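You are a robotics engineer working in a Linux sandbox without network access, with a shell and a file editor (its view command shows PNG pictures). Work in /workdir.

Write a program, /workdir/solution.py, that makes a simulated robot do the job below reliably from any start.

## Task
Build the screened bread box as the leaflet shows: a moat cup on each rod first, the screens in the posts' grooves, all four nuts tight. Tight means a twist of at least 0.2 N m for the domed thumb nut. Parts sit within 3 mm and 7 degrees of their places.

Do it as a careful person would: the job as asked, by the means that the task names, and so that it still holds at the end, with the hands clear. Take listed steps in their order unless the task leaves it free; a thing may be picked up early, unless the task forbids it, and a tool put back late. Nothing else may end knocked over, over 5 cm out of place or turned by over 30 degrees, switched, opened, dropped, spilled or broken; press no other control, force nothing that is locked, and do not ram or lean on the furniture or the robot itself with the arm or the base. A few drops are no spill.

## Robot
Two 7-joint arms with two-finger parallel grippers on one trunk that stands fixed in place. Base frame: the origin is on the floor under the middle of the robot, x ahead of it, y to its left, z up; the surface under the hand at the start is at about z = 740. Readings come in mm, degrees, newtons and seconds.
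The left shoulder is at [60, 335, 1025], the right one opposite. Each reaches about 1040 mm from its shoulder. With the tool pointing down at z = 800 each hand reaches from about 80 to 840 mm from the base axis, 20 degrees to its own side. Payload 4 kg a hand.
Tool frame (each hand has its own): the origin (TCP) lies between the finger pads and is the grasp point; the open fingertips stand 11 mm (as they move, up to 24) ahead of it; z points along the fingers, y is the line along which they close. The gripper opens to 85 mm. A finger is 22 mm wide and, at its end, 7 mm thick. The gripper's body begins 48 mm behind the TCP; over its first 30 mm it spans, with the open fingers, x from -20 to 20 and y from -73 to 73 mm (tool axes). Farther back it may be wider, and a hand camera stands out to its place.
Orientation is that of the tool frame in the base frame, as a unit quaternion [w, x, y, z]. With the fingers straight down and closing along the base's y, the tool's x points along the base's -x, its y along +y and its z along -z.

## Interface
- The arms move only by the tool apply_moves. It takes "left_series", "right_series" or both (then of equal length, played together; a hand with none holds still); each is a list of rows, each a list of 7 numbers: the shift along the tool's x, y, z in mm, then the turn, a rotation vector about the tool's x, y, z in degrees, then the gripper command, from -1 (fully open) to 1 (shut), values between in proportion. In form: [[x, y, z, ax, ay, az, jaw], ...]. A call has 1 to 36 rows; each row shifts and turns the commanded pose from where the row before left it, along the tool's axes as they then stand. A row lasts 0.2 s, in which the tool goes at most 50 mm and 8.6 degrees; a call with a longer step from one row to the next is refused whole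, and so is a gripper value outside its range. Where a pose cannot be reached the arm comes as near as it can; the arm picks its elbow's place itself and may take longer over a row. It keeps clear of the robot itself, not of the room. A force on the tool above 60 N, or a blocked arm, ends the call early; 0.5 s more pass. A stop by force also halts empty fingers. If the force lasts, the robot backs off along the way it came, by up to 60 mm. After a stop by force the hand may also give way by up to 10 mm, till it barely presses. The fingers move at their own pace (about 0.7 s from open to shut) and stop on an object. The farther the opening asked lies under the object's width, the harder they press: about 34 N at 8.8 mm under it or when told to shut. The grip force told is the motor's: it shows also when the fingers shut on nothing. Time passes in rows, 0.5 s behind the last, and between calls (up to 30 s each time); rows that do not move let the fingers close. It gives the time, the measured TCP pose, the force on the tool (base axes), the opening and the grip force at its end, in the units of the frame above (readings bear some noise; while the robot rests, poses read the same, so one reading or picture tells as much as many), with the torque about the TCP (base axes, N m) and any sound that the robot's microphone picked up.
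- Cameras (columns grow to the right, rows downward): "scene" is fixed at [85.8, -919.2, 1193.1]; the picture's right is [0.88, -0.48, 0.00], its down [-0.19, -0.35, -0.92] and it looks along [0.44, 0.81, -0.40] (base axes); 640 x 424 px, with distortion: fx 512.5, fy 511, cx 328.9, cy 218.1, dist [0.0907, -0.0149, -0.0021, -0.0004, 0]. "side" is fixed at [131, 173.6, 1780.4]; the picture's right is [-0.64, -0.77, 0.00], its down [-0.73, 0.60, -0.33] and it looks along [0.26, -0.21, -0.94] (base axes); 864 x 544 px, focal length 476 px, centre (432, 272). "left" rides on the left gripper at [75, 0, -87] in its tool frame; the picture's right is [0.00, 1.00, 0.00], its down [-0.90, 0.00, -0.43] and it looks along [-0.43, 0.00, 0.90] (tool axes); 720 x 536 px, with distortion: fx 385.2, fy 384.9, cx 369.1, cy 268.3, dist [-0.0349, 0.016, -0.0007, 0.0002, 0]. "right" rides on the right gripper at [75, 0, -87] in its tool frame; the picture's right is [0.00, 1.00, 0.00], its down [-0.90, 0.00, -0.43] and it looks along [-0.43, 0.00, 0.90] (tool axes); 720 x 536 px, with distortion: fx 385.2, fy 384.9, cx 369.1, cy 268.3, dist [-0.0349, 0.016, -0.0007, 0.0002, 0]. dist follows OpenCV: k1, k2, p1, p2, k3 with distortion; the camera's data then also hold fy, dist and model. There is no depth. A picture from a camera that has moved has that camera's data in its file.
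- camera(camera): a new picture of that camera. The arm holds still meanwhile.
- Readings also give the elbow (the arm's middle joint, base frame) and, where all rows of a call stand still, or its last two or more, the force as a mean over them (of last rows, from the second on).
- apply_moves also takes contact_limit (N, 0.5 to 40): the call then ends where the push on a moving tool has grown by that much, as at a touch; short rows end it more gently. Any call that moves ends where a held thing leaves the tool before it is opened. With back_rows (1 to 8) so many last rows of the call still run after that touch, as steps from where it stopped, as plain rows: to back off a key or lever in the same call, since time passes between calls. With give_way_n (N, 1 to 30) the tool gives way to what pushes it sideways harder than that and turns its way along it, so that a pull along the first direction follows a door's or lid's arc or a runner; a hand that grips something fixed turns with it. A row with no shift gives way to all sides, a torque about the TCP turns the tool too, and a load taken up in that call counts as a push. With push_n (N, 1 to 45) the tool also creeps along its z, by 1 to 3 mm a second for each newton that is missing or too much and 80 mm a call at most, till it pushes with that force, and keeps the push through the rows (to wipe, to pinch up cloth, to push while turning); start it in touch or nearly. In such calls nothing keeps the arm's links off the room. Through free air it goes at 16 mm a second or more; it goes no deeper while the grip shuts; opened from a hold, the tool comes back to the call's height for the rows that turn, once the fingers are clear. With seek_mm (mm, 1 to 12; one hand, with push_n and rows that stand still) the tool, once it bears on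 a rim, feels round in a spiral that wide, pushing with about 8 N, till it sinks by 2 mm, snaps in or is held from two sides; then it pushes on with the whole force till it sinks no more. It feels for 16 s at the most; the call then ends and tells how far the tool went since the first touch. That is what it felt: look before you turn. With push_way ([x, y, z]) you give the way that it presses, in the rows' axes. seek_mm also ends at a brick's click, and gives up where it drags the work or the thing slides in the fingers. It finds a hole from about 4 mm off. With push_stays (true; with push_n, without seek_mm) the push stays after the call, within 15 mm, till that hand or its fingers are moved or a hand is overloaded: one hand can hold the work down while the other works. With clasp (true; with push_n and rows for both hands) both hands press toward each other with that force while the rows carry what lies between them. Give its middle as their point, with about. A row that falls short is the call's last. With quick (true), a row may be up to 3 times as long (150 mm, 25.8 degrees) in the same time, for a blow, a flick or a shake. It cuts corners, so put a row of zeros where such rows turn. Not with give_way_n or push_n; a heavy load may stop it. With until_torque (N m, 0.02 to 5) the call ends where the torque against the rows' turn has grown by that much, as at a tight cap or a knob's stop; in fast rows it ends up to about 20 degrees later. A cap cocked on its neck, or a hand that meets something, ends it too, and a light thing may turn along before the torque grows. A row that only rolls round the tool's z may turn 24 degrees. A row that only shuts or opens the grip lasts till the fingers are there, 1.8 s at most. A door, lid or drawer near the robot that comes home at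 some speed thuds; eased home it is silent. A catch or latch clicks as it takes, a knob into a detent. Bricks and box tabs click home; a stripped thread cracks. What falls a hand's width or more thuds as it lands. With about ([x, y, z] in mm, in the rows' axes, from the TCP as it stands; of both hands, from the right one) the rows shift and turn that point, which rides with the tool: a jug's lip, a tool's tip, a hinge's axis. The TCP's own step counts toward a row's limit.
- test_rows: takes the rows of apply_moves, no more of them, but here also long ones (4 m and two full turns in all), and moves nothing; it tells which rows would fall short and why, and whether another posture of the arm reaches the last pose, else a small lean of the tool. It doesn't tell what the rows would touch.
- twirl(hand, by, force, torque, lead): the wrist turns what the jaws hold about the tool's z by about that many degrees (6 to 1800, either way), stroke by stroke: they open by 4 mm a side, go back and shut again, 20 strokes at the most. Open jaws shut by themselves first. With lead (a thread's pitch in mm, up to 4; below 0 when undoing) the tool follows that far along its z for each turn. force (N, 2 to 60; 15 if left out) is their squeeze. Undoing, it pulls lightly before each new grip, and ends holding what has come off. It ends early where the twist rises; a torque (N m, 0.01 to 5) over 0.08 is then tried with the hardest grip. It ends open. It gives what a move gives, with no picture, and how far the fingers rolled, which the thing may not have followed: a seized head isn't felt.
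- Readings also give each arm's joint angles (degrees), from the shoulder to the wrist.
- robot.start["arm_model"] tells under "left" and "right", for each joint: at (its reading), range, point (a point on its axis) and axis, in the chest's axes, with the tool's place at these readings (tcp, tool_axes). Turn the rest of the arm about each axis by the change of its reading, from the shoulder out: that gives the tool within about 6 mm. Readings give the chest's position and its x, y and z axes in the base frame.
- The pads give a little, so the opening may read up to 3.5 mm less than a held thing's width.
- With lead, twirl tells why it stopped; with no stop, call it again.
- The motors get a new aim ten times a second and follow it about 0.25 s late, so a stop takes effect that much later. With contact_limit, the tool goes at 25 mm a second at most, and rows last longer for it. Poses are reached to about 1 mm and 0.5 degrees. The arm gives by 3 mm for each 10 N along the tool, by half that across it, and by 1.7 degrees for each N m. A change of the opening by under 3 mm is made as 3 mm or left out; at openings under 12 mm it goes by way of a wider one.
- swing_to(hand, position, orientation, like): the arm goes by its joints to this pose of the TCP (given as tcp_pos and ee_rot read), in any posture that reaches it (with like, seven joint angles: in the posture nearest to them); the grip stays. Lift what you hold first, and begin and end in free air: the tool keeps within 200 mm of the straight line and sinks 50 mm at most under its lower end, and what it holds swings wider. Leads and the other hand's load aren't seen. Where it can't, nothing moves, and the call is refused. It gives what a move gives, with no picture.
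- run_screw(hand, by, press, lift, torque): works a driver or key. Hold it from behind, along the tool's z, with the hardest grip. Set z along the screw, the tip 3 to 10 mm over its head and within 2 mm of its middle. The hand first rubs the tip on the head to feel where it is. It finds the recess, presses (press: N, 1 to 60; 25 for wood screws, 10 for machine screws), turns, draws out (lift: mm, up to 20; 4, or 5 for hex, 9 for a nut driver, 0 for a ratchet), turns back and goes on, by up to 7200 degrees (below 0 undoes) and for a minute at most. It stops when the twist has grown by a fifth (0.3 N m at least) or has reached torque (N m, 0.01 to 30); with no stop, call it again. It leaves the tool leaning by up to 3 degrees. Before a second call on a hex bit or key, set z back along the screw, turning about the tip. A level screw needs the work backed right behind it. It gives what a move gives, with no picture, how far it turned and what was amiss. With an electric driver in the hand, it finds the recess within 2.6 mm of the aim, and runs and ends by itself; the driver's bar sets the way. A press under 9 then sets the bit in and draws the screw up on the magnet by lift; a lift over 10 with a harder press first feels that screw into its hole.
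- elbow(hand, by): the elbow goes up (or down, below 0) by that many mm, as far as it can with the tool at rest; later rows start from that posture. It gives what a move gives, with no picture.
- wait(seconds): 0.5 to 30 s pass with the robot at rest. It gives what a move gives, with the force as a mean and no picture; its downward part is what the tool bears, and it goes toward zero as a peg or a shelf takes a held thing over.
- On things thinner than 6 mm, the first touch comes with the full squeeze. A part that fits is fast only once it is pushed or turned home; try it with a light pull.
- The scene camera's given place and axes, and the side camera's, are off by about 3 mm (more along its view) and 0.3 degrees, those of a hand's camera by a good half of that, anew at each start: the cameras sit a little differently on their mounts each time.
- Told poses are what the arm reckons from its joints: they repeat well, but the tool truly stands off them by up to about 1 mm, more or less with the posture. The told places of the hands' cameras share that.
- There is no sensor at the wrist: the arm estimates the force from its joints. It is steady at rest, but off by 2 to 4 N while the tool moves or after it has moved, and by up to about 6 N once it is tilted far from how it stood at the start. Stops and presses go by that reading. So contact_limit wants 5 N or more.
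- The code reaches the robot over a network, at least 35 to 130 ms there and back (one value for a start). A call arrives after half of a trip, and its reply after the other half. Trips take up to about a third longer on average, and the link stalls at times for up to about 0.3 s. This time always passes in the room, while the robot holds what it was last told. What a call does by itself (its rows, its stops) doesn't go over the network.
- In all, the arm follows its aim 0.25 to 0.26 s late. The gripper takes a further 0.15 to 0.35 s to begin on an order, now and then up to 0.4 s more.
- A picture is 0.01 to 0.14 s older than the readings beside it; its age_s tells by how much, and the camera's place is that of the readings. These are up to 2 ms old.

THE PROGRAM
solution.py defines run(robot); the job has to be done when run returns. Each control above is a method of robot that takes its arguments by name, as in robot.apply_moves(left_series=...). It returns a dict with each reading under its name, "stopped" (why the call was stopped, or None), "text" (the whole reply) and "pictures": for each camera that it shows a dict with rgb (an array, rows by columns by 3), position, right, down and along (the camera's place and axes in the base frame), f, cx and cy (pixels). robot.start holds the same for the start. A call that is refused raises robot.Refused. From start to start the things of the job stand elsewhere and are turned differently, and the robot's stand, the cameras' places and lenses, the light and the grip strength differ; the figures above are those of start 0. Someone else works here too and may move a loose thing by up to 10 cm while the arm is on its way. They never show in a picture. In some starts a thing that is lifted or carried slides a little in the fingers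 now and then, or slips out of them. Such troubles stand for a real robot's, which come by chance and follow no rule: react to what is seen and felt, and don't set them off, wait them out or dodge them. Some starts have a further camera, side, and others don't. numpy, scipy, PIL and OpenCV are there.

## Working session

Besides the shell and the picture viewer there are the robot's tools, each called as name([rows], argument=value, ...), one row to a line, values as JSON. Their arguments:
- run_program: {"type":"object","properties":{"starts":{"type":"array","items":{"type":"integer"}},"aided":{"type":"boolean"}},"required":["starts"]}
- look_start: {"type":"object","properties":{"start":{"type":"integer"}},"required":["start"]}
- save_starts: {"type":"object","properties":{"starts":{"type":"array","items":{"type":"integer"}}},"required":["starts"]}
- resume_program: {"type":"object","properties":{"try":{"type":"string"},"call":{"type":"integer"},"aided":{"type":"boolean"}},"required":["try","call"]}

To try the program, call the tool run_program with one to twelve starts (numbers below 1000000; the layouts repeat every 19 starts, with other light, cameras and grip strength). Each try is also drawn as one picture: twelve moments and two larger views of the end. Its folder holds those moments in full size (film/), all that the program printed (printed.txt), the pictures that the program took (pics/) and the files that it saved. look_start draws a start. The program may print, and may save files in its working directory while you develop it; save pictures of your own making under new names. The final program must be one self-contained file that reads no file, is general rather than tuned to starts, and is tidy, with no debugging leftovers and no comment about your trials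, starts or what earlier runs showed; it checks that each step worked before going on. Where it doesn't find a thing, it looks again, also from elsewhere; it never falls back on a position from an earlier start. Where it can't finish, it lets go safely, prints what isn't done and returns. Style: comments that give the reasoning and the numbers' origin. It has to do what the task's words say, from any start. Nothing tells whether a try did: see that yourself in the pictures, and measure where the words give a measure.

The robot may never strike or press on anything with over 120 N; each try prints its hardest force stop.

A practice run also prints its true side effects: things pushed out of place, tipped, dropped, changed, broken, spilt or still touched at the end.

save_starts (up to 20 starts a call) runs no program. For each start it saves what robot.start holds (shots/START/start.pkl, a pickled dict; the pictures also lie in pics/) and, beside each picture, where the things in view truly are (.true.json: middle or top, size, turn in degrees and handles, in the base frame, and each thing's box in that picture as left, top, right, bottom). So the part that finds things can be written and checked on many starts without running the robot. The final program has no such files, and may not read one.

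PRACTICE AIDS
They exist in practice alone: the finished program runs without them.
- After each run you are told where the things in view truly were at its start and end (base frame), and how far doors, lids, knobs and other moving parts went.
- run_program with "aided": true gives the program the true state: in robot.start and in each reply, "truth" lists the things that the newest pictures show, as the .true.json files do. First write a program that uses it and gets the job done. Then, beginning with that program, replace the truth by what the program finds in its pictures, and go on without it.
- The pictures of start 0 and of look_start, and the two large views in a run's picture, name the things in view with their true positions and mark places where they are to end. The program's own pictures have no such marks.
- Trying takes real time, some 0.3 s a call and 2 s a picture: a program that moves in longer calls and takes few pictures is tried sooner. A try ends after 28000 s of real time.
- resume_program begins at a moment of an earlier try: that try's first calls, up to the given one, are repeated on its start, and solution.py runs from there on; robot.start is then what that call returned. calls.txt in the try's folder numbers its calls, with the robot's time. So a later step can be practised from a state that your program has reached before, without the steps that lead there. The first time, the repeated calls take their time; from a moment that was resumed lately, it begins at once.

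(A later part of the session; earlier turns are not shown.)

```bash
cd /workdir; cat src/d_sight.py
```

```text
# ------------------------------------------------------------------ measuring in pictures

# Range of hue (degrees), range of saturation and least value, wide enough for the cameras' casts.
COLOURS = {'wood': ((8, 29), (0.22, 1), 0.1), 'pine': ((28, 41), (0.3, 0.62), 0.5),
           'brass': ((30, 70), (0.4, 1), 0.1), 'teal': ((172, 210), (0.2, 1), 0.05),
           'card': ((10, 72), (0, 0.25), 0.3), 'table': ((50, 145), (0.07, 0.3), 0.3)}
TABLE_TINT = np.array([0.89, 1, 0.86])     # red, green and blue of the table top, mean of many cameras


def coloured(rgb, colour):
    hue, saturation, value = cv2.split(cv2.cvtColor(rgb, cv2.COLOR_RGB2HSV))
    (low, high), (pale, deep), dark = COLOURS[colour]
    return (hue > low) & (hue < high) & (saturation >= pale) & (saturation <= deep) & (value > dark)


def spread_of(shifts, turns, pivot=np.eye(4)):
    """By how much a pose may be off: the standard deviations of shifts along the axes of a pivot
    frame and of turns about them. Each column is one such motion, in the pose's own frame."""
    axes, lever = pivot[:3, :3], np.cross(np.eye(3), pivot[:3, 3])
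    motions = np.block([[axes, np.radians(lever @ axes)], [np.zeros((3, 3)), axes]])
    return motions * np.r_[np.broadcast_to(shifts, 3), np.broadcast_to(turns, 3)]


def sliding(shape, mm, degrees):
    """The spread of a thing on its support. A cup's turn cannot be seen."""
    rise, roll, slope = shape.rocking
    return spread_of((mm, mm, rise), (roll, slope, degrees if shape.period else 0.01))


class Link:
    """A pose relative to the link before it in a chain, with where it is expected and its spread."""

    def __init__(self, pose, spread):
        self.pose, self.expected, self.spread = pose, pose, spread


def chained(links):
    """The pose of each link of a chain in the base frame."""
    return list(itertools.accumulate((link.pose for link in links), np.matmul))


class Thing:
    """A thing that lies on the table, sits on another thing, or is held by an arm."""

    def __init__(self, shape, pose, spread, carrier=None):
        self.shape, self.link, self.carrier = shape, Link(pose, spread), carrier
        self.seat = None                 # its pose on the plinth, once it is known to sit right

    @property
    def turned(self):
        """By how many degrees it is turned on its seat; only a post has the play for that."""
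        return yaw_of(inv(self.seat) @ self.link.pose) if self.shape is POST else 0.0

    @property
    def fallen(self):
        return self.shape is not self.shape.whole or tilt_of(self.pose) > 10

    @property
    def spins(self):
        """The changes of its pose after which it is the same. A fallen screen has no top."""
        flips = [shift(z=104) @ turn(Y, 180)] * (self.shape.flat and self.fallen)
        return [spin @ flip for spin in self.shape.spins for flip in [np.eye(4), *flips]]

    def reseat(self):
        """Rods and grooves keep a part within about a mm of its seat, so each measurement starts
        afresh from there. Its many edges pull hard, and the narrow spread keeps it from straying."""
        spread = spread_of((0.3, 0.3, 0.1), (0.15, 0.15, 15 / self.shape.patch[1]))
        self.link = Link(self.seat @ turn(Z, self.turned), spread)

    def links(self, shot=None):
        if self.carrier is None:
            return [self.link]
        held_then = shot is not None and self.carrier in shot.tools
        return [shot.tools[self.carrier] if held_then else self.carrier.link, self.link]

    @property
    def pose(self):
        return chained(self.links())[-1]

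    def boxes(self, shot=None):
        return placed(chained(self.links(shot))[-1], self.shape.boxes)


class Shot:
    """A hand camera's picture, with the arms as they stood."""

    def __init__(self, picture, arm):
        self.focal = np.array([picture['f'], picture['fy']])
        self.centre, self.distortion = np.array([picture['cx'], picture['cy']]), picture['dist']
        self.tools = {each: each.link for each in (arm, arm.other)}
        self.links = [arm.link, arm.mount]
        self.arms = np.concatenate([placed(arm.link.pose, hand_boxes(arm.width)[:-len(BODY)]), arm.other.boxes()])
        self.rgb = picture['rgb']
        # The lens blurs light, not pixel values: only with the gamma undone do edges lie true.
        self.light = cv2.GaussianBlur((self.rgb.astype(np.float32) / 255) ** 2.2, (0, 0), 0.6)

    @property
    def pose(self):
        return chained(self.links)[-1]

    def project(self, points):
        """Pixels of points, and whether they lie in the picture."""
        local = moved(inv(self.pose), points)
        xy = np.clip(local[..., :2] / np.maximum(local[..., 2:], 1), -2, 2)
        k1, k2, p1, p2, k3 = self.distortion
        r2 = (xy ** 2).sum(-1, keepdims=True)
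        xy = xy * (1 + r2 * (k1 + r2 * (k2 + r2 * k3)) + 2 * xy @ [[p2], [p1]]) + r2 * [p2, p1]
        pixels = xy * self.focal + self.centre
        inside = (pixels > 3) & (pixels < np.array(self.rgb.shape[1::-1]) - 4)
        return pixels, inside.all(-1) & (local[..., 2] > 20)

    def mask(self, colour):
        rgb = cv2.GaussianBlur(self.rgb, (3, 3), 0).astype(np.float32) / 255
        table = rgb[coloured(rgb, 'table')][::20]
        if len(table) > 1000:        # the table top serves to take out the camera's colour cast
            rgb *= TABLE_TINT / np.median(table / table[:, 1:2], 0)
        return coloured(rgb, colour).astype(np.float32)

    def colour_at(self, colour, points):
        """For a grid of points: whether the picture has the colour there, and whether it shows them."""
        pixels, inside = self.project(points)
        coarse = points[::6, ::6]
        free = ~hidden(self.pose[:3, 3], coarse.reshape(-1, 3), self.arms).reshape(coarse.shape[:2])
        shown = inside & free.repeat(6, 0).repeat(6, 1)[:len(points), :points.shape[1]]
        return sample(self.mask(colour), pixels) * shown, shown

    def shade(self, pose, radii):
        """The light in the darker places on some circles round a pose's z axis."""
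        points = np.pad(np.vstack([circle(radius) for radius in radii]), ((0, 0), (0, 1)))
        return np.percentile(sample(self.light, self.project(moved(pose, points))[0][None]).mean(2), 15) + 1e-4

    def windows(self, corners):
        """The poses in which a rectangle would show as one of the picture's holes in pine wood."""
        mask = cv2.morphologyEx(self.mask('pine').astype(np.uint8), cv2.MORPH_CLOSE, np.ones((3, 3), np.uint8))
        contours, family = cv2.findContours(mask, cv2.RETR_CCOMP, cv2.CHAIN_APPROX_SIMPLE)
        lens = np.column_stack([np.diag([*self.focal, 1])[:, :2], [*self.centre, 1]])
        for k, contour in enumerate(contours):
            pixels = cv2.approxPolyDP(cv2.convexHull(contour), 0.03 * cv2.arcLength(contour, True), True)[:, 0]
            for first in range(2 * (family[0, k, 3] >= 0 and len(pixels) == 4 and cv2.contourArea(contour) > 1000)):
                _, *fits = cv2.solvePnPGeneric(np.pad(corners, ((0, 0), (0, 1))), np.roll(pixels, first, 0) * 1.0,
                                               lens, np.array(self.distortion), flags=cv2.SOLVEPNP_IPPE)
                yield from (self.pose @ shift(*place.ravel()) @ turn(np.degrees(spin.ravel()))
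                            for spin, place, error in zip(*fits) if error < 4)


def sample(image, pixels):
    return cv2.remap(image, pixels.astype(np.float32), None, cv2.INTER_LINEAR, borderMode=cv2.BORDER_REPLICATE)


class Sighting:
    """The edges of one thing that should show in one shot, and for each of their samples the
    strongest edges that the picture has within reach (pixels) across it."""

    def __init__(self, thing, shot, screening, reach):
        links, camera = thing.links(shot), shot.pose
        pose, eye = chained(links)[-1], camera[:3, 3]
        edges = placed(pose, thing.shape.edges)
        # The edges of a face that is seen at under 3 degrees run together, and would match anyhow.
        facing = (edges[:, 2:4] @ unit(eye - edges[:, 0])[..., None])[..., 0] > 0.05
        keep = np.where(edges[:, 4, 0] > 0, facing[:, 0] != facing[:, 1], facing.any(1))
        keep[keep] = shot.project(edges[keep, 0])[1]
        keep[keep] = ~hidden(eye, edges[keep, 0], screening)
        points, ways = edges[keep, 0], edges[keep, 1]
        self.thing, self.shot, self.index, self.count = thing, shot, np.flatnonzero(keep), len(points)
        if not self.count:
            return
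        self.pixels = shot.project(points)[0]
        run = shot.project(points + ways)[0] - self.pixels
        along, self.pixels_per_mm = unit(run), np.linalg.norm(run, axis=1).max()
        self.across = along[:, ::-1] * (1, -1)
        # Samples that crowd within 4 pixels, or lie on an inner crease, count for less.
        self.share = np.minimum(np.linalg.norm(run, axis=1) * 0.7, 1) * np.where(facing[keep].all(1), 0.5, 1)
        self.offsets, self.strengths = self.peaks(along, reach)

        # How each sample moves across its edge (pixels) with each link of the two chains.
        slope = np.column_stack([((shot.project(points + 0.1 * axis)[0] - self.pixels) * self.across).sum(1)
                                 for axis in (X, Y, Z)]) * 10
        self.slopes = {}
        for sign, chain in (1, links), (-1, shot.links):
            for link, at in zip(chain, chained(chain)):
                block = np.hstack([slope @ at[:3, :3], np.radians(np.cross(points - at[:3, 3], slope)) @ at[:3, :3]])
                self.slopes[link] = self.slopes.get(link, 0) + sign * block

    def peaks(self, along, reach):
        ticks = np.arange(-reach - 1, reach + 1.1, 0.5)
        line = self.pixels[:, None] + ticks[:, None] * self.across[:, None]
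        strips = [sample(self.shot.light, line + side * along[:, None]) for side in (-1.5, 0, 1.5)]
        mean = sum(strips) / 3
        rise = np.linalg.norm(mean[:, 2:] - mean[:, :-2], axis=2)
        slant = np.linalg.norm(strips[2] - strips[0], axis=2)[:, 2:-2] / 3
        left, middle, right = rise[:, :-2], rise[:, 1:-1], rise[:, 2:]
        power = np.where((middle > left) & (middle >= right), np.maximum(middle - 1.5 * slant, 0), 0)
        where = ticks[2:-2] + 0.25 * (left - right) / np.minimum(left - 2 * middle + right, -1e-6)
        power *= 9 * (mean[:, 2:-2].mean(2) + 0.003) ** -0.75       # so that edges in shade count alike
        best = np.argsort(-power, axis=1)[:, :2 + int(reach) // 2]
        power = np.take_along_axis(power, best, 1)
        return np.take_along_axis(where, best, 1), power ** 2 / (power ** 2 + 1)   # grain gives about 0.25

    def pull(self, moves, blur):
        """For samples moved by so many pixels: how well each sits on an edge, and where that is."""
        weights = self.strengths * np.exp(-0.5 * ((self.offsets - moves[..., None]) / blur) ** 2)
        return weights.max(-1), (weights * self.offsets).sum(-1) / (weights.sum(-1) + 1e-9)


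def sightings(things, shots, others, reach):
    found = []
    for shot in shots:
        screening = np.concatenate([shot.arms, solid({*things, *others}, shot)])
        found += [Sighting(thing, shot, screening, reach) for thing in things]
    return [each for each in found if each.count > 3]


def agreement(seen):
    """The share of the edges in view that the pictures bear out."""
    total = sum(each.share.sum() for each in seen)
    return sum(each.share @ each.pull(np.zeros(1), 1.0)[0] for each in seen) / (total + 3)


def evidence(seen, thing=None):
    """How many edge samples, of all or of one thing, are borne out beyond chance. A few don't count."""
    return sum(each.share @ (each.pull(np.zeros(1), 1.0)[0] - each.thing.shape.chance)
               for each in seen if thing in (None, each.thing)) - 3


def likeness(seen):
    """A score for choosing between poses that look much alike. Of a post only the top outline
    counts, which shows its grooves far better than the sides do. A nut has the same outline
    upside down, but then its hole shows, less than half as bright as the collar round it."""
    score = 0.0
    for each in seen:
        shape, match = each.thing.shape, each.pull(np.zeros(1), 1.0)[0]
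        score += each.share @ (shape.edges[each.index, 4, 1] * (match - 0.4) if shape is POST else match - 0.3)
        if shape is NUT_ON_HEAD:
            hole, collar = (each.shot.shade(each.thing.pose @ shape.stance, radii) for radii in ((1, 2, 2.7), (5.5, 7)))
            score += 30 * max(0.75 - hole / collar, -0.3)
    return score


def step_link(link, change):
    link.pose = link.pose @ nudged(np.eye(4), change)


def search(link, things, shots, others, spread):
    """Moves a link to where the things' edges match best, within about spread."""
    seen = sightings(things, shots, others, 18)
    if not seen:
        return
    slopes = [each.slopes[link] @ spread for each in seen]
    tries = np.random.default_rng(0).normal(size=(300, 6)) * np.linspace(0, 1.3, 300)[:, None]
    for blur, kept in (2.5, 40), (2.0, 20), (1.5, 20), (1.2, 10), (1.0, 10), (0.8, 1):
        normal, pull, score = np.eye(6), 0, -0.5 * (tries ** 2).sum(1)
        for each, slope in zip(seen, slopes):
            match, target = each.pull(tries @ slope.T, blur)
            weight = each.share * match / (match + 0.1)
            normal = normal + (weight[:, None] * slope.T) @ slope
            pull, score = pull + (weight * target) @ slope, score + match @ each.share
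        tries = np.linalg.solve(normal, pull[..., None])[np.argsort(-score)[:kept], :, 0]
    step_link(link, spread @ tries[0])


def relocate(link, things, shots, others, spread, guesses=()):
    """A search from where the link was last seen, from where it is expected, and from any further
    guesses. As long as the match is poor, it starts again from farther off."""
    starts = [link.pose, *guesses] + [link.expected] * int(np.linalg.norm(difference(link.pose, link.expected)) > 2)
    jumps = np.random.default_rng(0).normal(size=(14, 6)) @ spread.T
    farther = [link.pose @ nudged(np.eye(4), jump * min(k / 3, 2.5)) for k, jump in enumerate(jumps, 1)]
    results = []
    for link.pose in starts + farther:
        search(link, things, shots, others, spread)
        seen = sightings(things, shots, others, 3)
        views = [[each for each in seen if each.shot is shot] for shot in shots]
        score = sum(evidence(view) / np.sqrt(sum(each.share.sum() for each in view) + 9) for view in views)
        results.append((score, agreement(seen), link.pose))
        _, match, link.pose = max(results, key=lambda result: result[0])
        if len(results) >= len(starts) and match > 0.45:
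            return


def fit(things, shots, others=(), blurs=(1.5, 1.0, 0.7)):
    """Adjusts things, tools and camera mounts together so that the things' edges fall on the
    pictures' edges, each within its spread. Returns the sightings as they then are."""
    for blur in blurs:
        seen = sightings(things, shots, others, 2 + 2 * blur)
        links = list(dict.fromkeys(link for each in seen for link in each.slopes))
        if not links:
            return seen
        columns = [np.concatenate([6 * links.index(link) + np.arange(6) for link in each.slopes]) for each in seen]
        slopes = [np.hstack(list(each.slopes.values())) for each in seen]
        stiffness = block_diag(*(inv(link.spread @ link.spread.T) for link in links))
        back = np.concatenate([difference(inv(link.pose) @ link.expected, np.eye(4)) for link in links])
        change = np.zeros(len(back))
        for _ in range(4):
            normal, pull = stiffness.copy(), stiffness @ back
            for each, slope, column in zip(seen, slopes, columns):
                match, target = each.pull(slope @ change[column], blur)
                weight = each.share * match / (match + 0.1)     # a sample is good to about a pixel
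                normal[np.ix_(column, column)] += (weight * slope.T) @ slope
                pull[column] += (weight * target) @ slope
            change = np.linalg.solve(normal, pull)
        for link, part in zip(links, change.reshape(-1, 6)):
            step_link(link, part)
    return sightings(things, shots, others, 3)


# ------------------------------------------------------------------ finding things

def colour_map(colour, z, shots, middle, reach, step):
    """A level grid, and the share of the shots that have the colour at each of its points.
    The shots agree only on what truly lies at that height."""
    xs, ys = (np.arange(m - r, m + r, step) for m, r in zip(middle, np.broadcast_to(reach, 2)))
    grid = np.stack(np.meshgrid(xs, ys, [z], indexing='ij'), -1)[:, :, 0]
    votes, views = np.sum([shot.colour_at(colour, grid) for shot in shots], 0, dtype=np.float32)
    return grid, votes / (views + 0.5)


def spot(shape, foot, shots, middle, reach, count):
    """The likeliest rough poses of an upright thing, by its patch of colour, with their scores."""
    colour, length, width, height = shape.patch
    step, band = (3, 12) if width > 30 else (1.5, 5)
    grid, shares = colour_map(colour, foot + height, shots, middle, np.add(reach, length), step)

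    def outside(x, y, yaw):
        c, s = np.cos(np.radians(yaw)), np.sin(np.radians(yaw))
        square = np.maximum(abs(c * x + s * y) - length, abs(c * y - s * x) - width)
        return np.hypot(x, y) - length if shape.whole.round else square

    half = int((1.5 * length + band) / step)
    x, y = np.mgrid[-half:half + 1, -half:half + 1] * step
    best, yaws = np.full((2, *shares.shape), -1, np.float32)
    for yaw in [0] if shape.whole.round else np.arange(0, 90 if length == width else 180, min(100 / length, 10)):
        out = outside(x, y, yaw)
        inner, outer = (out < 0) & (out > -2 * band), (out > 0) & (out < band)
        score = cv2.filter2D(shares, -1, inner / inner.sum() - outer / outer.sum(), borderType=cv2.BORDER_CONSTANT)
        yaws[score > best], best = yaw, np.maximum(best, score)
    found = []
    while len(found) < count and best.max() > 0.15:
        peak = np.unravel_index(best.argmax(), best.shape)
        found.append((upright(grid[peak] - height * Z, yaws[peak]), best[peak]))
        best[outside(*(grid - grid[peak])[..., :2].transpose(2, 0, 1), yaws[peak]) < 6] = -1
    return found


def settle(thing, mm):
    """Expects a thing to rest where it was last seen, give or take so many mm. Only a fallen
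    post or screen is long enough to lean on something; all else stands level."""
    link = thing.link
    level = upright((*link.pose[:2, 3], link.expected[2, 3]), yaw_of(link.pose))
    link.expected = link.pose if thing.fallen and not thing.shape.whole.round else level
    link.spread = sliding(thing.shape, mm, 50 * mm / thing.shape.patch[1])
    if thing.fallen and thing.shape.flat:
        link.spread = spread_of(mm, mm, WINDOW)


def tell_apart(thing, shots, others, shapes=()):
    """Of the poses in which a thing that stands free looks much the same, keeps the best match.
    Any further shapes that it may have must match clearly better than its present one."""
    start, present, ranked = thing.link.pose, thing.shape, []
    for shape in dict.fromkeys([present, *shapes]):
        for change in shape.lookalikes:
            thing.shape, thing.link.pose = shape, start @ change
            search(thing.link, [thing], shots, others, sliding(shape, 2, 12 if shape.whole.round else 66 / shape.patch[1]))
            score = likeness(sightings([thing], shots, others, 3)) + 3 * (shape is present)
            ranked.append((score, shape, thing.link.pose))
    _, thing.shape, thing.link.pose = max(ranked, key=lambda entry: entry[0])


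Candidate = collections.namedtuple('Candidate', 'score match thing')


def examined(thing, colour, shots, others, fixtures=()):
    """A rough find as a list of one candidate, or of none if something else is in its place."""
    if clearance(thing.boxes()[None], np.concatenate([solid(others), *fixtures]))[0] < -4:
        return []
    search(thing.link, [thing], shots, others, thing.link.spread)
    seen = sightings([thing], shots, others, 3)
    return [Candidate(colour * evidence(seen), agreement(seen), thing)]


def candidates(shape, foot, shots, others, middle, reach, count, fixtures=()):
    """What may be things of a shape that rest at the height foot, at the count likeliest spots."""
    length = shape.patch[1]
    rough = sliding(shape, 2.5, min(100 / length, 8))
    rough[0, 0] = max(2.5, length / 12)          # the patch tells least about the long way
    return [candidate for pose, colour in spot(shape, foot, shots, middle, reach, count)
            for change in (shape.lookalikes if shape is not shape.whole else [np.eye(4)])
            for candidate in examined(Thing(shape, pose @ change, rough), colour, shots, others, fixtures)]


def fallen_screens(shape, shots, others):
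    """What may be screens that lie or lean anyhow, by their windows."""
    return [candidate for shot in shots for pose in shot.windows(window(shape.patch[1]))
            for candidate in examined(Thing(shape, pose @ inv(WINDOW), spread_of(4, 3, WINDOW)), 0.5, shots, others)]


def choose(ranked, count, found=()):
    """Adds the best candidates to those found, up to count things that are clear of one another."""
    found = list(found)
    for score, _, thing in sorted(ranked, key=lambda candidate: -candidate.score):
        if score > 0 and len(found) < count and clearance(thing.boxes()[None], solid(found))[0] > -2:
            if tilt_of(thing.pose) > 90:
                thing.link = Link(thing.pose @ thing.spins[1], thing.link.spread)
            settle(thing, 5)
            found.append(thing)
    return found


def solid(things, shot=None):
    return np.concatenate([np.empty((0, 5, 3))] + [thing.boxes(shot) for thing in things])


def stands(shots, plinth):
    """Boxes for the two card stands behind the work, from where their bases begin. The taller
    one is 265 mm high and its top edge hangs 28 mm behind the front of its base."""
    x, y = plinth.pose[:2, 3]
    grid, shares = colour_map('card', TABLE + 3, shots, (x + 260, y), (170, 400), 5)
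    bases = cv2.morphologyEx((shares > 0.45).astype(np.uint8), cv2.MORPH_OPEN, np.ones((3, 9), np.uint8))
    fronts = np.where(bases, grid[..., 0], np.inf).min(0).reshape(8, -1).min(1)
    # The outer strips go on beyond the table, where the room's floor has the colour of card.
    fronts[[0, -1]] = fronts[[1, -2]]
    fronts = np.minimum(fronts, np.median(fronts) + 20)
    return np.reshape([box((front + 15, front + 300), (y - 400 + 100 * k, y - 300 + 100 * k), (TABLE, TABLE + 275))
                       for k, front in enumerate(fronts) if np.isfinite(front)], (-1, 5, 3))


def table_spots(shots, plinth):
    """Places in front of the work that have table top for 45 mm all round, small things apart."""
    x, y = plinth.pose[:2, 3]
    grid, shares = colour_map('table', TABLE, shots, (x - 150, y), (250, 440), 10)
    table = cv2.morphologyEx(np.pad(shares > 0.6, 9).astype(np.uint8), cv2.MORPH_CLOSE, np.ones((9, 9), np.uint8))
    inner = cv2.erode(table, np.ones((9, 9), np.uint8))[9:-9, 9:-9] > 0
    return grid[inner & (grid[..., 0] < x)]
```

```bash
cd /workdir; cat src/e_steps.py src/f_plan.py
```

```text
# ------------------------------------------------------------------ the leaflet's steps

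OVER_RODS = TABLE + ROD_TIP + 32     # parts are carried this high, so that they may slide in the fingers
HIGH = TABLE + ROD_TIP + 55          # from this TCP height on, the fingers pass well over the rods


class Grip:
    """A way to hold a part. take and leave are lists of (tool pose in the part's frame, opening):
    take leads from the pose for the close look to the shut fingers, and leave frees them from
    the part on its seat. The part is carried in the pose hold, and it is width thick there.
    A grip that presses goes on till the fingertips touch, before it shuts."""

    def __init__(self, hold, width, take, leave, cost=0.0, presses=False):
        self.hold, self.width, self.take, self.leave, self.cost = hold, width, take, leave, cost
        self.opening, self.presses = take[0][1], presses


def pinch(hold, width, opening, rise, cost=0.0, up_later=Z):
    """A grip from above: straight down onto the part, and straight up off it."""
    return Grip(hold, width, [(shift(z=rise) @ hold, opening), (hold, opening), (hold, SHUT)],
                [(hold, opening), (shift(*rise * up_later) @ hold, opening)], cost)


def at_edge(edge, side, skew, height, tilt, gap, depth):
    """A tool pose for a board's edge, with one finger over it and one under it. The lower pad
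    passes the edge at height, slopes down by tilt and reaches depth beyond the edge, at an angle
    of skew. edge is a frame on the lower edge whose x points into the board."""
    pad = edge @ shift(z=height) @ turn(Y, tilt) @ turn(Z, skew)
    return pad @ frame((depth - abs(skew) / 8 - fingertip(gap), 0, gap / 2), side * Y, X)


def board_grips(shape, thickness, leave):
    """A board lies on a riser only 22 mm high, and the hand is 146 mm across its fingers. So the
    hand comes in sloping by 30 degrees, and levels out as it raises the edge and shuts.
    The rows are height, tilt, opening and depth. Grips off the middle are for more reach."""
    take = [(60, 30, 36, -25), (-2, 30, 36, -15), (-2, 30, 36, 20), (12, 25, thickness + 19, 26),
            (24, 19, thickness + 13, 26), (35, 12, thickness + 7, 26), (35, 12, SHUT, 26), (70, 0, SHUT, 26)]
    grips = []
    for bearing, side, (aside, skew) in itertools.product(range(0, shape.period, 90), (1, -1),
                                                          ((0, 0), (33, 0), (-33, 0), (30, -15), (-30, 15))):
        at = functools.partial(at_edge, turn(Z, bearing) @ shift(-(85 if bearing % 180 else 105), aside), side, skew)
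        routes = [[(at(height, tilt * (1 + abs(skew) / 200), max(opening, thickness), depth), opening)
                   for height, tilt, opening, depth in rows] for rows in (take, leave)]
        grips.append(Grip(at(0, 0, thickness, 22), thickness, *routes, abs(aside) / 4))
    return grips


class Step:
    """Parts of one shape: the height they wait at, their seats on the plinth, the height over
    the table where they meet the rods or grooves, how far short of the seat they are let go,
    and from how steeply above the free hand may watch that."""

    def __init__(self, shape, foot, seats, grips, entry=ROD_TIP, short=0.0, elevations=(25, 40, 55)):
        self.shape, self.foot, self.seats, self.grips = shape, TABLE + foot, seats, grips
        self.entry, self.short, self.elevations = entry - seats[0][2, 3], short, elevations


def on_rods(height, yaws=(0, 0, 0, 0)):
    return [upright((*rod, height), yaw) for rod, yaw in zip(RODS, yaws)]


# The stack over the table: plinth 16, cup 32, floor 8, post 105, roof 8.
CUP_SEAT, FLOOR_SEAT, POST_SEAT, ROOF_SEAT, NUT_SEAT = np.cumsum([PLINTH_TOP, 32, 8, 105, 8])

# A rod comes up through the cup by 133 mm, so the hand leans out of its way and takes the hub
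# with the corner of its fingertips.
CUPS = Step(CUP, 0, on_rods(CUP_SEAT), [pinch(shift(z=19) @ downward(0, 39) @ shift(-11, 0, -24), 16, 30, 45)])
# Level, the hand would reach the table before the floor board its seat: it slopes and opens, and
# the board sinks down the rods on the lower finger.
FLOOR_GRIPS = board_grips(FLOOR, 12.7, [(34, 0, 20, 22), (22, 11, 20, 22), (13, 17, 26, 22), (5, 23, 31, 22),
                                        (-4, 29, 36, 22), (-4, 29, 36, -20), (60, 29, 36, -50)])
FLOORS = Step(FLOOR, 22, [shift(z=FLOOR_SEAT)], FLOOR_GRIPS, short=38, elevations=(45, 55))
# A post is taken so deep that the tip of its rod ends 11 mm short of the gripper's body.
POSTS = Step(POST, 0, on_rods(POST_SEAT, (180, 90, 0, -90)),
             [pinch(shift(z=88) @ downward(yaw, lean), 22, 36, 64, abs(lean) / 10)
              for yaw in (0, 90, 180, 270) for lean in (0, 15, 30, -15)])
# With two screens in it, a post is free only at its corners. The fingers then close across one
# diagonal, and reach only 5 mm inward of it, which keeps them 4 mm clear of the screens.
CORNER_GRIPS = [pinch(turn(Z, 45) @ shift(5 - max(lean, 0) / 5.5, 0, 104) @ downward(0, lean) @ shift(11, 0, -12)
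                      @ turn(Z, roll), 31, 42, 50, abs(lean) / 8)
                for roll in (0, 180) for lean in (0, 15, -15, 30, -30, -45)]
# A hand that leans steeply takes a screen higher and beyond its middle, so as to clear the next
# screen in the rack and then the nearer rod.
SCREEN_GRIPS = [pinch(shift(beyond, 0, height) @ downward(0, lean), 6, 20, 50, abs(lean) / 6)
                for lean, beyond, height in ((0, 0, 104), (20, 0, 104), (-20, 0, 104), (-45, -15, 112.5))]
LONG_SCREENS = Step(LONG_SCREEN, 6, [shift(0, y, POST_SEAT) for y in (70, -70)], SCREEN_GRIPS, ROOF_SEAT)
SHORT_SCREENS = Step(SHORT_SCREEN, 6, [upright((x, 0, POST_SEAT), 90) for x in (90, -90)], SCREEN_GRIPS, ROOF_SEAT)
# The lower finger is in the way for the roof's last 12 mm; it slides down the rods by itself.
ROOF_GRIPS = board_grips(ROOF, 8, [(9, 0, 16, 22), (9, 0, 16, -25), (70, 0, 16, -35)])
ROOFS = Step(ROOF, 22, [shift(z=ROOF_SEAT)], ROOF_GRIPS, short=12, elevations=(45, 55))
# Shut fingertips press on the roof beside its hatch, within the four rods.
PRESSING = [pinch(shift(x, y, 8) @ downward(yaw, lean) @ shift(z=-fingertip(SHUT)), SHUT, SHUT, 60, abs(lean) / 8)
            for x, y, yaws in ((82, 0, (90, 270)), (-82, 0, (90, 270)), (0, -66, (0, 180)))
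            for yaw in yaws for lean in (0, 20, -20)]
# A nut slides onto its rod till it is 6 mm over the roof. The pads meet it 9 mm from their ends.
NUTS = Step(NUT, 0, on_rods(NUT_SEAT),
            [pinch(shift(z=11 + abs(lean) / 9) @ downward(0, lean) @ shift(z=-15), 26, 38, 50, abs(lean) / 8)
             for lean in (0, 15, -15, 30, -30)], short=6)
LEAFLET = CUPS, FLOORS, POSTS, LONG_SCREENS, SHORT_SCREENS, ROOFS, NUTS
BOARDS, SCREENS = (FLOORS, ROOFS), (LONG_SCREENS, SHORT_SCREENS)


def lying_grip(along, yaw, lean, up_later):
    """A grip on a fallen post, with the lowest corner of the fingers 3 mm over the table."""
    hold = shift(along, 0, 3 + 11 * abs(np.sin(np.radians(lean)))) @ downward(yaw, lean) @ shift(z=-24)
    return pinch(hold, 22, 32, 55, abs(along + 30) / 10, up_later)


def frame_grips(shape):
    """A fallen screen is wider than the fingers open, so they pinch one bar of its frame from
    above. The mesh lies less than 2 mm under the frame's face: the inner fingertip is set down
    on it, and catches the bar only while the hand leans outward by 8 degrees."""
    side = shape.patch[1] - BAR / 2
    places = [(x, BAR / 2, -Z) for x in (0, 35, -35)] + [(s * side, z, s * X) for s in (1, -1) for z in (22, 52)]
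    grips = []
    for (x, z, outward), roll in itertools.product(places, (1, -1)):
        hold = frame((x, 0, z), roll * np.cross(Y, outward), -Y - np.tan(np.radians(8)) * outward) @ shift(z=-24.2)
        near, above = hold @ shift(z=-5), hold @ shift(z=-60)
        grips.append(Grip(hold, 11.5, [(above, 17), (near, 17), (near, SHUT)], [], abs(x) / 20, presses=True))
    return grips


FRAME_GRIPS = {step: frame_grips(step.shape) for step in SCREENS}

# A way to set a part down on a free spot of the table: the grips, the part's pose on that spot
# as it is let go, and the shape that it then has.
Aside = collections.namedtuple('Aside', 'grips rest shape')


def righting(shape, tilt, angles):
    """Sets down a tipped cup or nut, leant back to tilt. The fingers close across its widest rim
    and come from the side of its top by one of the angles. They reach as far past the rim's
    middle as leaves their low corner 1.5 mm over the table, both in taking and in setting down."""
    height, width = (9.3, 26) if shape.whole is NUT else (8.2, 45.5)
    rest, middle = shift(z=2) @ shape.whole.leaning(tilt) @ inv(shape.stance), moved(shape.stance, height * Z)
    heights, grips = np.array([middle[2], moved(rest, middle)[2]]) - 1.5, []
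    for angle in angles:
        leans = np.radians([angle, angle - tilt_of(shape.stance) + tilt])
        depth, aside = max((min(9, *(heights - 11 * abs(np.sin(leans)) + aside * np.sin(leans)) / np.cos(leans)), -abs(aside), aside)
                           for aside in range(-4, 5))[::2]
        hold = shift(*middle) @ downward(180, angle) @ shift(-aside, 0, depth - fingertip(width))
        grips += [pinch(hold @ turn(Z, roll), width, width + 12, 50, 9 - depth, rest[2, :3]) for roll in (0, 180)]
    return Aside(grips, rest, min(shape.kin, key=lambda other: abs(tilt_of(other.stance) - tilt)))


# A hand near the table can lean by about a quarter turn in all, so a part may be righted in
# stages; the last 15 degrees (a cup's last 40) it rocks back by itself. Where no hand has room
# for that, the part is first laid down in the open.
SET_ASIDE = {
    CUP: [Aside([pinch(shift(z=19 + abs(lean) / 6) @ downward(0, lean) @ shift(z=-24), 16, 30, 45, abs(lean) / 10)
                 for lean in (0, 20, -20, -35)], np.eye(4), CUP)],
    CUP_ON_SIDE: [righting(CUP_ON_SIDE, 15, (37, 25, 50)), righting(CUP_ON_SIDE, 40, (0, 20, -10))],
    CUP_ON_HEAD: [righting(CUP_ON_HEAD, 40, (40, 55)), righting(CUP_ON_HEAD, 90, (0, 20, -15))],
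    NUT: [Aside(NUTS.grips, np.eye(4), NUT)],
    NUT_ON_EDGE: [righting(NUT_ON_EDGE, 15, (18, 0, 35, -15))],
    NUT_ON_SIDE: [righting(NUT_ON_SIDE, 15, (37, 25, 50)), righting(NUT_ON_SIDE, 52, (18, 0, -15))],
    NUT_ON_HEAD: [righting(NUT_ON_HEAD, 90, (30, 38, 52)), righting(NUT_ON_HEAD, 180, (0, 25, -25))],
    POST: [Aside(POSTS.grips, np.eye(4), POST)],
    FALLEN_POST: [Aside([lying_grip(along, *way, -X) for along in (-36, -12, 12)
                         for way in ((180, -45), (180, -30), (180, -60), (0, 20), (0, 35))],
                        shift(-11, 0, 52.5) @ turn(Y, 90), POST),
                  Aside([lying_grip(along, 0, lean, Z) for along in (-42, -20, 0) for lean in (0, 25, -25)],
                        np.eye(4), FALLEN_POST)]}


# ------------------------------------------------------------------ planning

SWING_GAP = 12       # the least room for a swing, whose path is known only roughly


def raised(pose, z):
    return at_height(pose, max(pose[2, 3], z))


def along(poses, mm, degrees):
    return [poses[0]] + [pose for a, b in zip(poses, poses[1:]) for pose in steps(a, b, mm, degrees)]


# A route is a list of (tool pose, opening). These are the routes for a grip and a pose of its part.

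def taking(grip, pose):
    route = [(pose @ tool, opening) for tool, opening in grip.take]
    return [(raised(route[0][0], HIGH), route[0][1]), *route, (raised(pose, OVER_RODS) @ grip.hold, SHUT)]


def leaving(grip, pose):
    route = [(pose @ tool, opening) for tool, opening in grip.leave]
    return [*route, (raised(route[-1][0], HIGH), route[-1][1])]


def placing(grip, pose, short=0.0):
    return [(over @ grip.hold, grip.width) for over in (raised(pose, OVER_RODS), shift(z=short) @ pose)] \
        + leaving(grip, pose)


def giving(grip, pose):
    return [(pose @ grip.hold, 36), (pose @ grip.hold @ shift(z=-60), 36)]


def receiving(grip, pose):
    """It begins with a look from above, since a hand at the board's level sees only its edge."""
    at, back = giving(grip, pose)
    return [(shift(z=70) @ back[0], 36), back, at]


def carrying(start, end, long_way):
    """Poses from start to end at the height of the higher one, turning the short way round or the long."""
    first, last = raised(start, end[2, 3]), raised(end, start[2, 3])
    change = difference(last, first)
    if long_way:
        change[3:] -= 360 * unit(change[3:])
    return [start] + [nudged(first, change * k / 6) for k in range(7)] + [end]


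def room(route, obstacles):
    """The least gap of the hand along a route. The fingers have to work close to things, so 5 mm
    are added to theirs, and the table (the first obstacle) counts only if they would touch it."""
    least = np.inf
    for (a, _), (b, opening) in zip(route, route[1:]):
        boxes = placed(along([a, b], 20, 15), hand_boxes(opening))
        least = min(least, clearance(boxes[:, :4], obstacles[1:], 20).min() + 5,
                    clearance(boxes[:, :4], obstacles[:1], 20).min() * 10,
                    clearance(boxes[:, 4:], obstacles, 20).min())
    return least


def strain(arm, poses):
    """A quick guess at how awkward poses are: by how far the wrist, 310 mm behind the TCP, is out
    of its easy range from the shoulder or over on the other arm's side, and by how far the hand
    points back at the shoulder."""
    poses = np.array(poses)
    wrist = poses[:, :3, 3] - 310 * poses[:, :3, 2]
    reach, across = wrist - arm.chain.points[1], np.maximum(30 - arm.side * wrist[:, 1], 0)
    distance = np.linalg.norm(reach, axis=1)
    backward = -(unit(reach) * poses[:, :3, 2]).sum(1)
    return (np.maximum(abs(distance - 540) - 130, 0) / 6 + across / 25 + np.maximum(backward - 0.3, 0) * 30).max()


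def swing_room(arm, start, end, obstacles):
    joints = np.linspace(start, end, int(abs(end - start).max() / 2) + 2)
    hand = placed(arm.chain.forward(joints)[0], hand_boxes(arm.opening))
    return min(clearance(hand, obstacles).min(), clearance(arm.chain.links(joints), obstacles).min())


def posture_for(arm, poses, obstacles):
    """The posture at the first pose, open to a swing from home, from which the arm gets through
    all the poses best, and the degrees that it then has to spare."""
    joints = arm.chain.postures(poses[0])
    if len(joints):
        trace, ease = arm.chain.follow(joints, along(poses, 40, 8))
        for k in np.argsort(-np.minimum(ease, 30) + abs(joints - arm.joints).max(1) / 40)[:5]:
            if ease[k] > 0 and clearance(arm.chain.links(trace[::2, k]), obstacles).min() > 10 \
                    and swing_room(arm, HOME, joints[k], obstacles) > SWING_GAP:
                return joints[k], ease[k]
    return None, -np.inf


# A part's way has one leg, or several where it is handed over. An end of a leg has the hand's
# route, the part's pose, and the obstacles. spin is the share of that pose which only tells
# apart turns that look alike.
End = collections.namedtuple('End', 'route pose obstacles spin part seat cost', defaults=(np.eye(4), None, None, 0))
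Leg = collections.namedtuple('Leg', 'arm grip origin goal long_way joints worth')


def plan_leg(arms, grips, origins, goals, doubts):
    """The best leg from one of the origins to one of the goals, or None. doubts counts the
    troubles that each arm has had with each grip."""
    def options(grip, ends):
        for end in ends:
            route = end.route(grip, end.pose)
            poses = [pose for pose, _ in route]
            costs = {arm: strain(arm, poses) for arm in arms}
            gap = room(route, end.obstacles) if min(costs.values()) < 25 else 0
            if gap > 2:
                yield end, poses, {arm: cost + end.cost + 10 - min(gap, 15) / 1.5 for arm, cost in costs.items()}

    ranked = []
    for grip in grips:
        takes = list(options(grip, origins))
        places = takes and list(options(grip, goals))
        for (origin, take, take_cost), (goal, place, place_cost) in itertools.product(takes, places):
            angle = np.degrees(np.arccos(np.clip((np.sum(take[-1][:3, :3] * place[0][:3, :3]) - 1) / 2, -1, 1)))
            for arm, long_way in itertools.product(arms, {False, angle > 110 and tilt_of(goal.pose) < 1}):
                cost = grip.cost + 5 * doubts[arm, grip] + take_cost[arm] + place_cost[arm]
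                ranked.append((cost + abs(360 * long_way - angle) / 40, (arm, grip, origin, goal, long_way), take, place))
    ranked.sort(key=lambda entry: entry[0])

    known = {}

    def reachable(arm, poses):
        if (arm, id(poses)) not in known:
            joints = arm.chain.postures(poses[0])
            known[arm, id(poses)] = clearance(placed(poses, BODY), arm.other.parked).min() > 0 \
                and len(joints) and arm.chain.follow(joints, along(poses, 40, 8))[1].max() > 3
        return known[arm, id(poses)]

    best, tries = None, collections.Counter()
    for cost, choice, take, place in ranked:
        arm, grip, origin, goal, long_way = choice
        keys = (arm, id(take)), (arm, id(place))
        if best and 5 - cost < best.worth or tries.total() > 400:
            break
        # Few tries with each take and each place leave time for quite other ways.
        if max(tries[key] for key in keys) >= 3 or not (reachable(arm, take) and reachable(arm, place)):
            continue
        tries.update(keys)
        carry, load = carrying(take[-1], place[0], long_way), origin.part.shape.boxes
        gaps = clearance(placed(along(carry, 30, 10) @ inv(grip.hold), load), goal.obstacles)
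        if room([(pose, grip.width) for pose in carry], goal.obstacles) < 8 or gaps.min() < min(8, *gaps[[0, -1]]) - 1:
            continue
        around = np.concatenate([origin.obstacles, placed(origin.pose, load), arm.other.parked])
        joints, ease = posture_for(arm, take + carry + place, around)
        worth = min(ease, 15) / 3 - cost
        if ease > 3 and (best is None or worth > best.worth):
            best = Leg(*choice, joints, worth)
    return best


def stations(step):
    """Poses in which a part is handed over, above all else; each list has those that look alike.
    A board lies far enough out for the two wrists, which are nearer to the shoulders when the
    hands meet at a right angle than when they face each other. A screen slopes, with its face
    toward the one hand and its top toward the other."""
    if step in BOARDS:
        return [[upright((760 if yaw % 90 else 600, 0, 1140), yaw) @ spin for spin in step.shape.spins]
                for yaw in range(0, step.shape.period, 45)]
    return [[upright((560, 0, 1030), yaw) @ turn(X, tilt)] for yaw in (0, 40, -40, 180, 140, -140) for tilt in (45, 70)]


def after_giving(leg):
    """The origins for the other hand, which takes the part over at the end of a leg."""
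    arm, grip, part = leg.arm, leg.grip, leg.origin.part
    take, hold = [pose for pose, _ in leg.origin.route(grip, leg.origin.pose)], leg.goal.pose @ grip.hold
    trace, _ = arm.chain.follow(leg.joints[None], along(take + carrying(take[-1], hold, leg.long_way), 40, 8))
    obstacles = np.concatenate([leg.goal.obstacles, placed(hold, hand_boxes(36)), arm.chain.links(trace[-1])[0]])
    return [End(receiving, leg.goal.pose @ spin, obstacles, spin, part) for spin in part.spins]


def plan_way(arms, step, origins, goals, doubts):
    """The fewest legs that bring a part to a seat, or None. A level hand cannot turn a board by
    a quarter, and a pinch at its frame is no grip for putting a screen in. So these may pass
    from hand to hand, once or twice."""
    meetings = [[End(giving, pose, goals[0].obstacles) for pose in poses]
                for poses in stations(step) if step in BOARDS or origins[0].part.fallen]
    fronts = [([], [arm], origins) for arm in arms] if meetings else [([], arms, origins)]
    for handovers in range(3):
        ways = [legs + [plan_leg(hands, step.grips, ends, goals, doubts)] for legs, hands, ends in fronts]
        ways = [legs for legs in ways if legs[-1]]
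        if ways or handovers == 2:
            return max(ways, key=lambda legs: sum(leg.worth for leg in legs), default=None)
        grips = step.grips if handovers else FRAME_GRIPS.get(step, step.grips)
        onward = [(legs, plan_leg(hands, grips, ends, meeting, doubts))
                  for legs, hands, ends in fronts for meeting in meetings]
        fronts = [(legs + [leg], [leg.arm.other], after_giving(leg)) for legs, leg in onward if leg]


STROKE_ROW = 7.2     # degrees; a row may turn by 8.6


def stroking(pose, grip, sweep):
    """The hand's poses in one stroke that turns a part clockwise."""
    return [pose @ turn(Z, -angle) @ grip.hold for angle in np.arange(0, sweep + 1, STROKE_ROW)]


def plan_strokes(arms, pose, grips, spins, sweeps, obstacles, doubts):
    """The arm and its posture, and the grip, spin and sweep for turning a seated part, or None."""
    ranked = []
    for grip, spin, sweep in itertools.product(grips, spins, sweeps):
        poses = stroking(pose @ spin, grip, sweep)
        poses = [raised(poses[0], HIGH + 10), *poses[:-1:5], *poses[::-5]]
        gap = room([(pose, grip.opening) for pose in poses], obstacles)
        ranked += [(grip.cost * 2 + 5 * doubts[arm, grip] + strain(arm, poses) - min(gap, 15) / 1.5 - sweep / 12,
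                    poses, arm, (grip, spin, sweep)) for arm in arms if gap > 3]
    found = []
    for cost, poses, arm, stroke in sorted(ranked, key=lambda entry: entry[0])[:80]:
        joints, ease = posture_for(arm, poses, np.concatenate([obstacles, arm.other.parked]))
        if ease > 4 and clearance(placed(poses, BODY), arm.other.parked).min() > 0:
            found.append((min(ease, 20) / 2 - cost, (arm, joints, *stroke)))
        if len(found) == 8:
            break
    return max(found, key=lambda entry: entry[0])[1] if found else None


def viewpoint(helper, points, blind, elevations, screening, obstacles):
    """A posture from which the helper's camera sees the points well, and sees them across the
    directions blind, along which other views tell little."""
    middle, ranked = points.mean(0), []
    size = np.linalg.norm(points - middle, axis=1).max()
    for bearing, elevation, extra in itertools.product(range(0, 360, 15), elevations, (0, 70)):
        # The camera looks 25.5 degrees off the tool. The points go 10 degrees off the picture's
        # middle, away from the fingers.
        tool = downward(bearing, 90 - elevation - 15.5)
        sight = turn(Z, bearing)[:3, :3] @ (np.cos(np.radians(elevation)), 0, -np.sin(np.radians(elevation)))
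        eye = middle - sight * (190 + size + extra)
        tool = shift(*eye) @ tool @ shift(*-CAMERA[:3, 3])
        cost = strain(helper, [tool])
        if cost < 16 and clearance(placed([tool], hand_boxes(FULL_OPENING)), obstacles)[0] > 30:
            shown = 1 - hidden(eye, points, screening).mean()
            ranked.append((shown * np.prod(1 - (blind @ sight) ** 2) - extra / 500 - cost / 50, tool))
    for _, tool in sorted(ranked, key=lambda entry: -entry[0])[:25]:
        joints, _ = posture_for(helper, [tool], obstacles)
        if joints is not None:
            return joints
    return None
```

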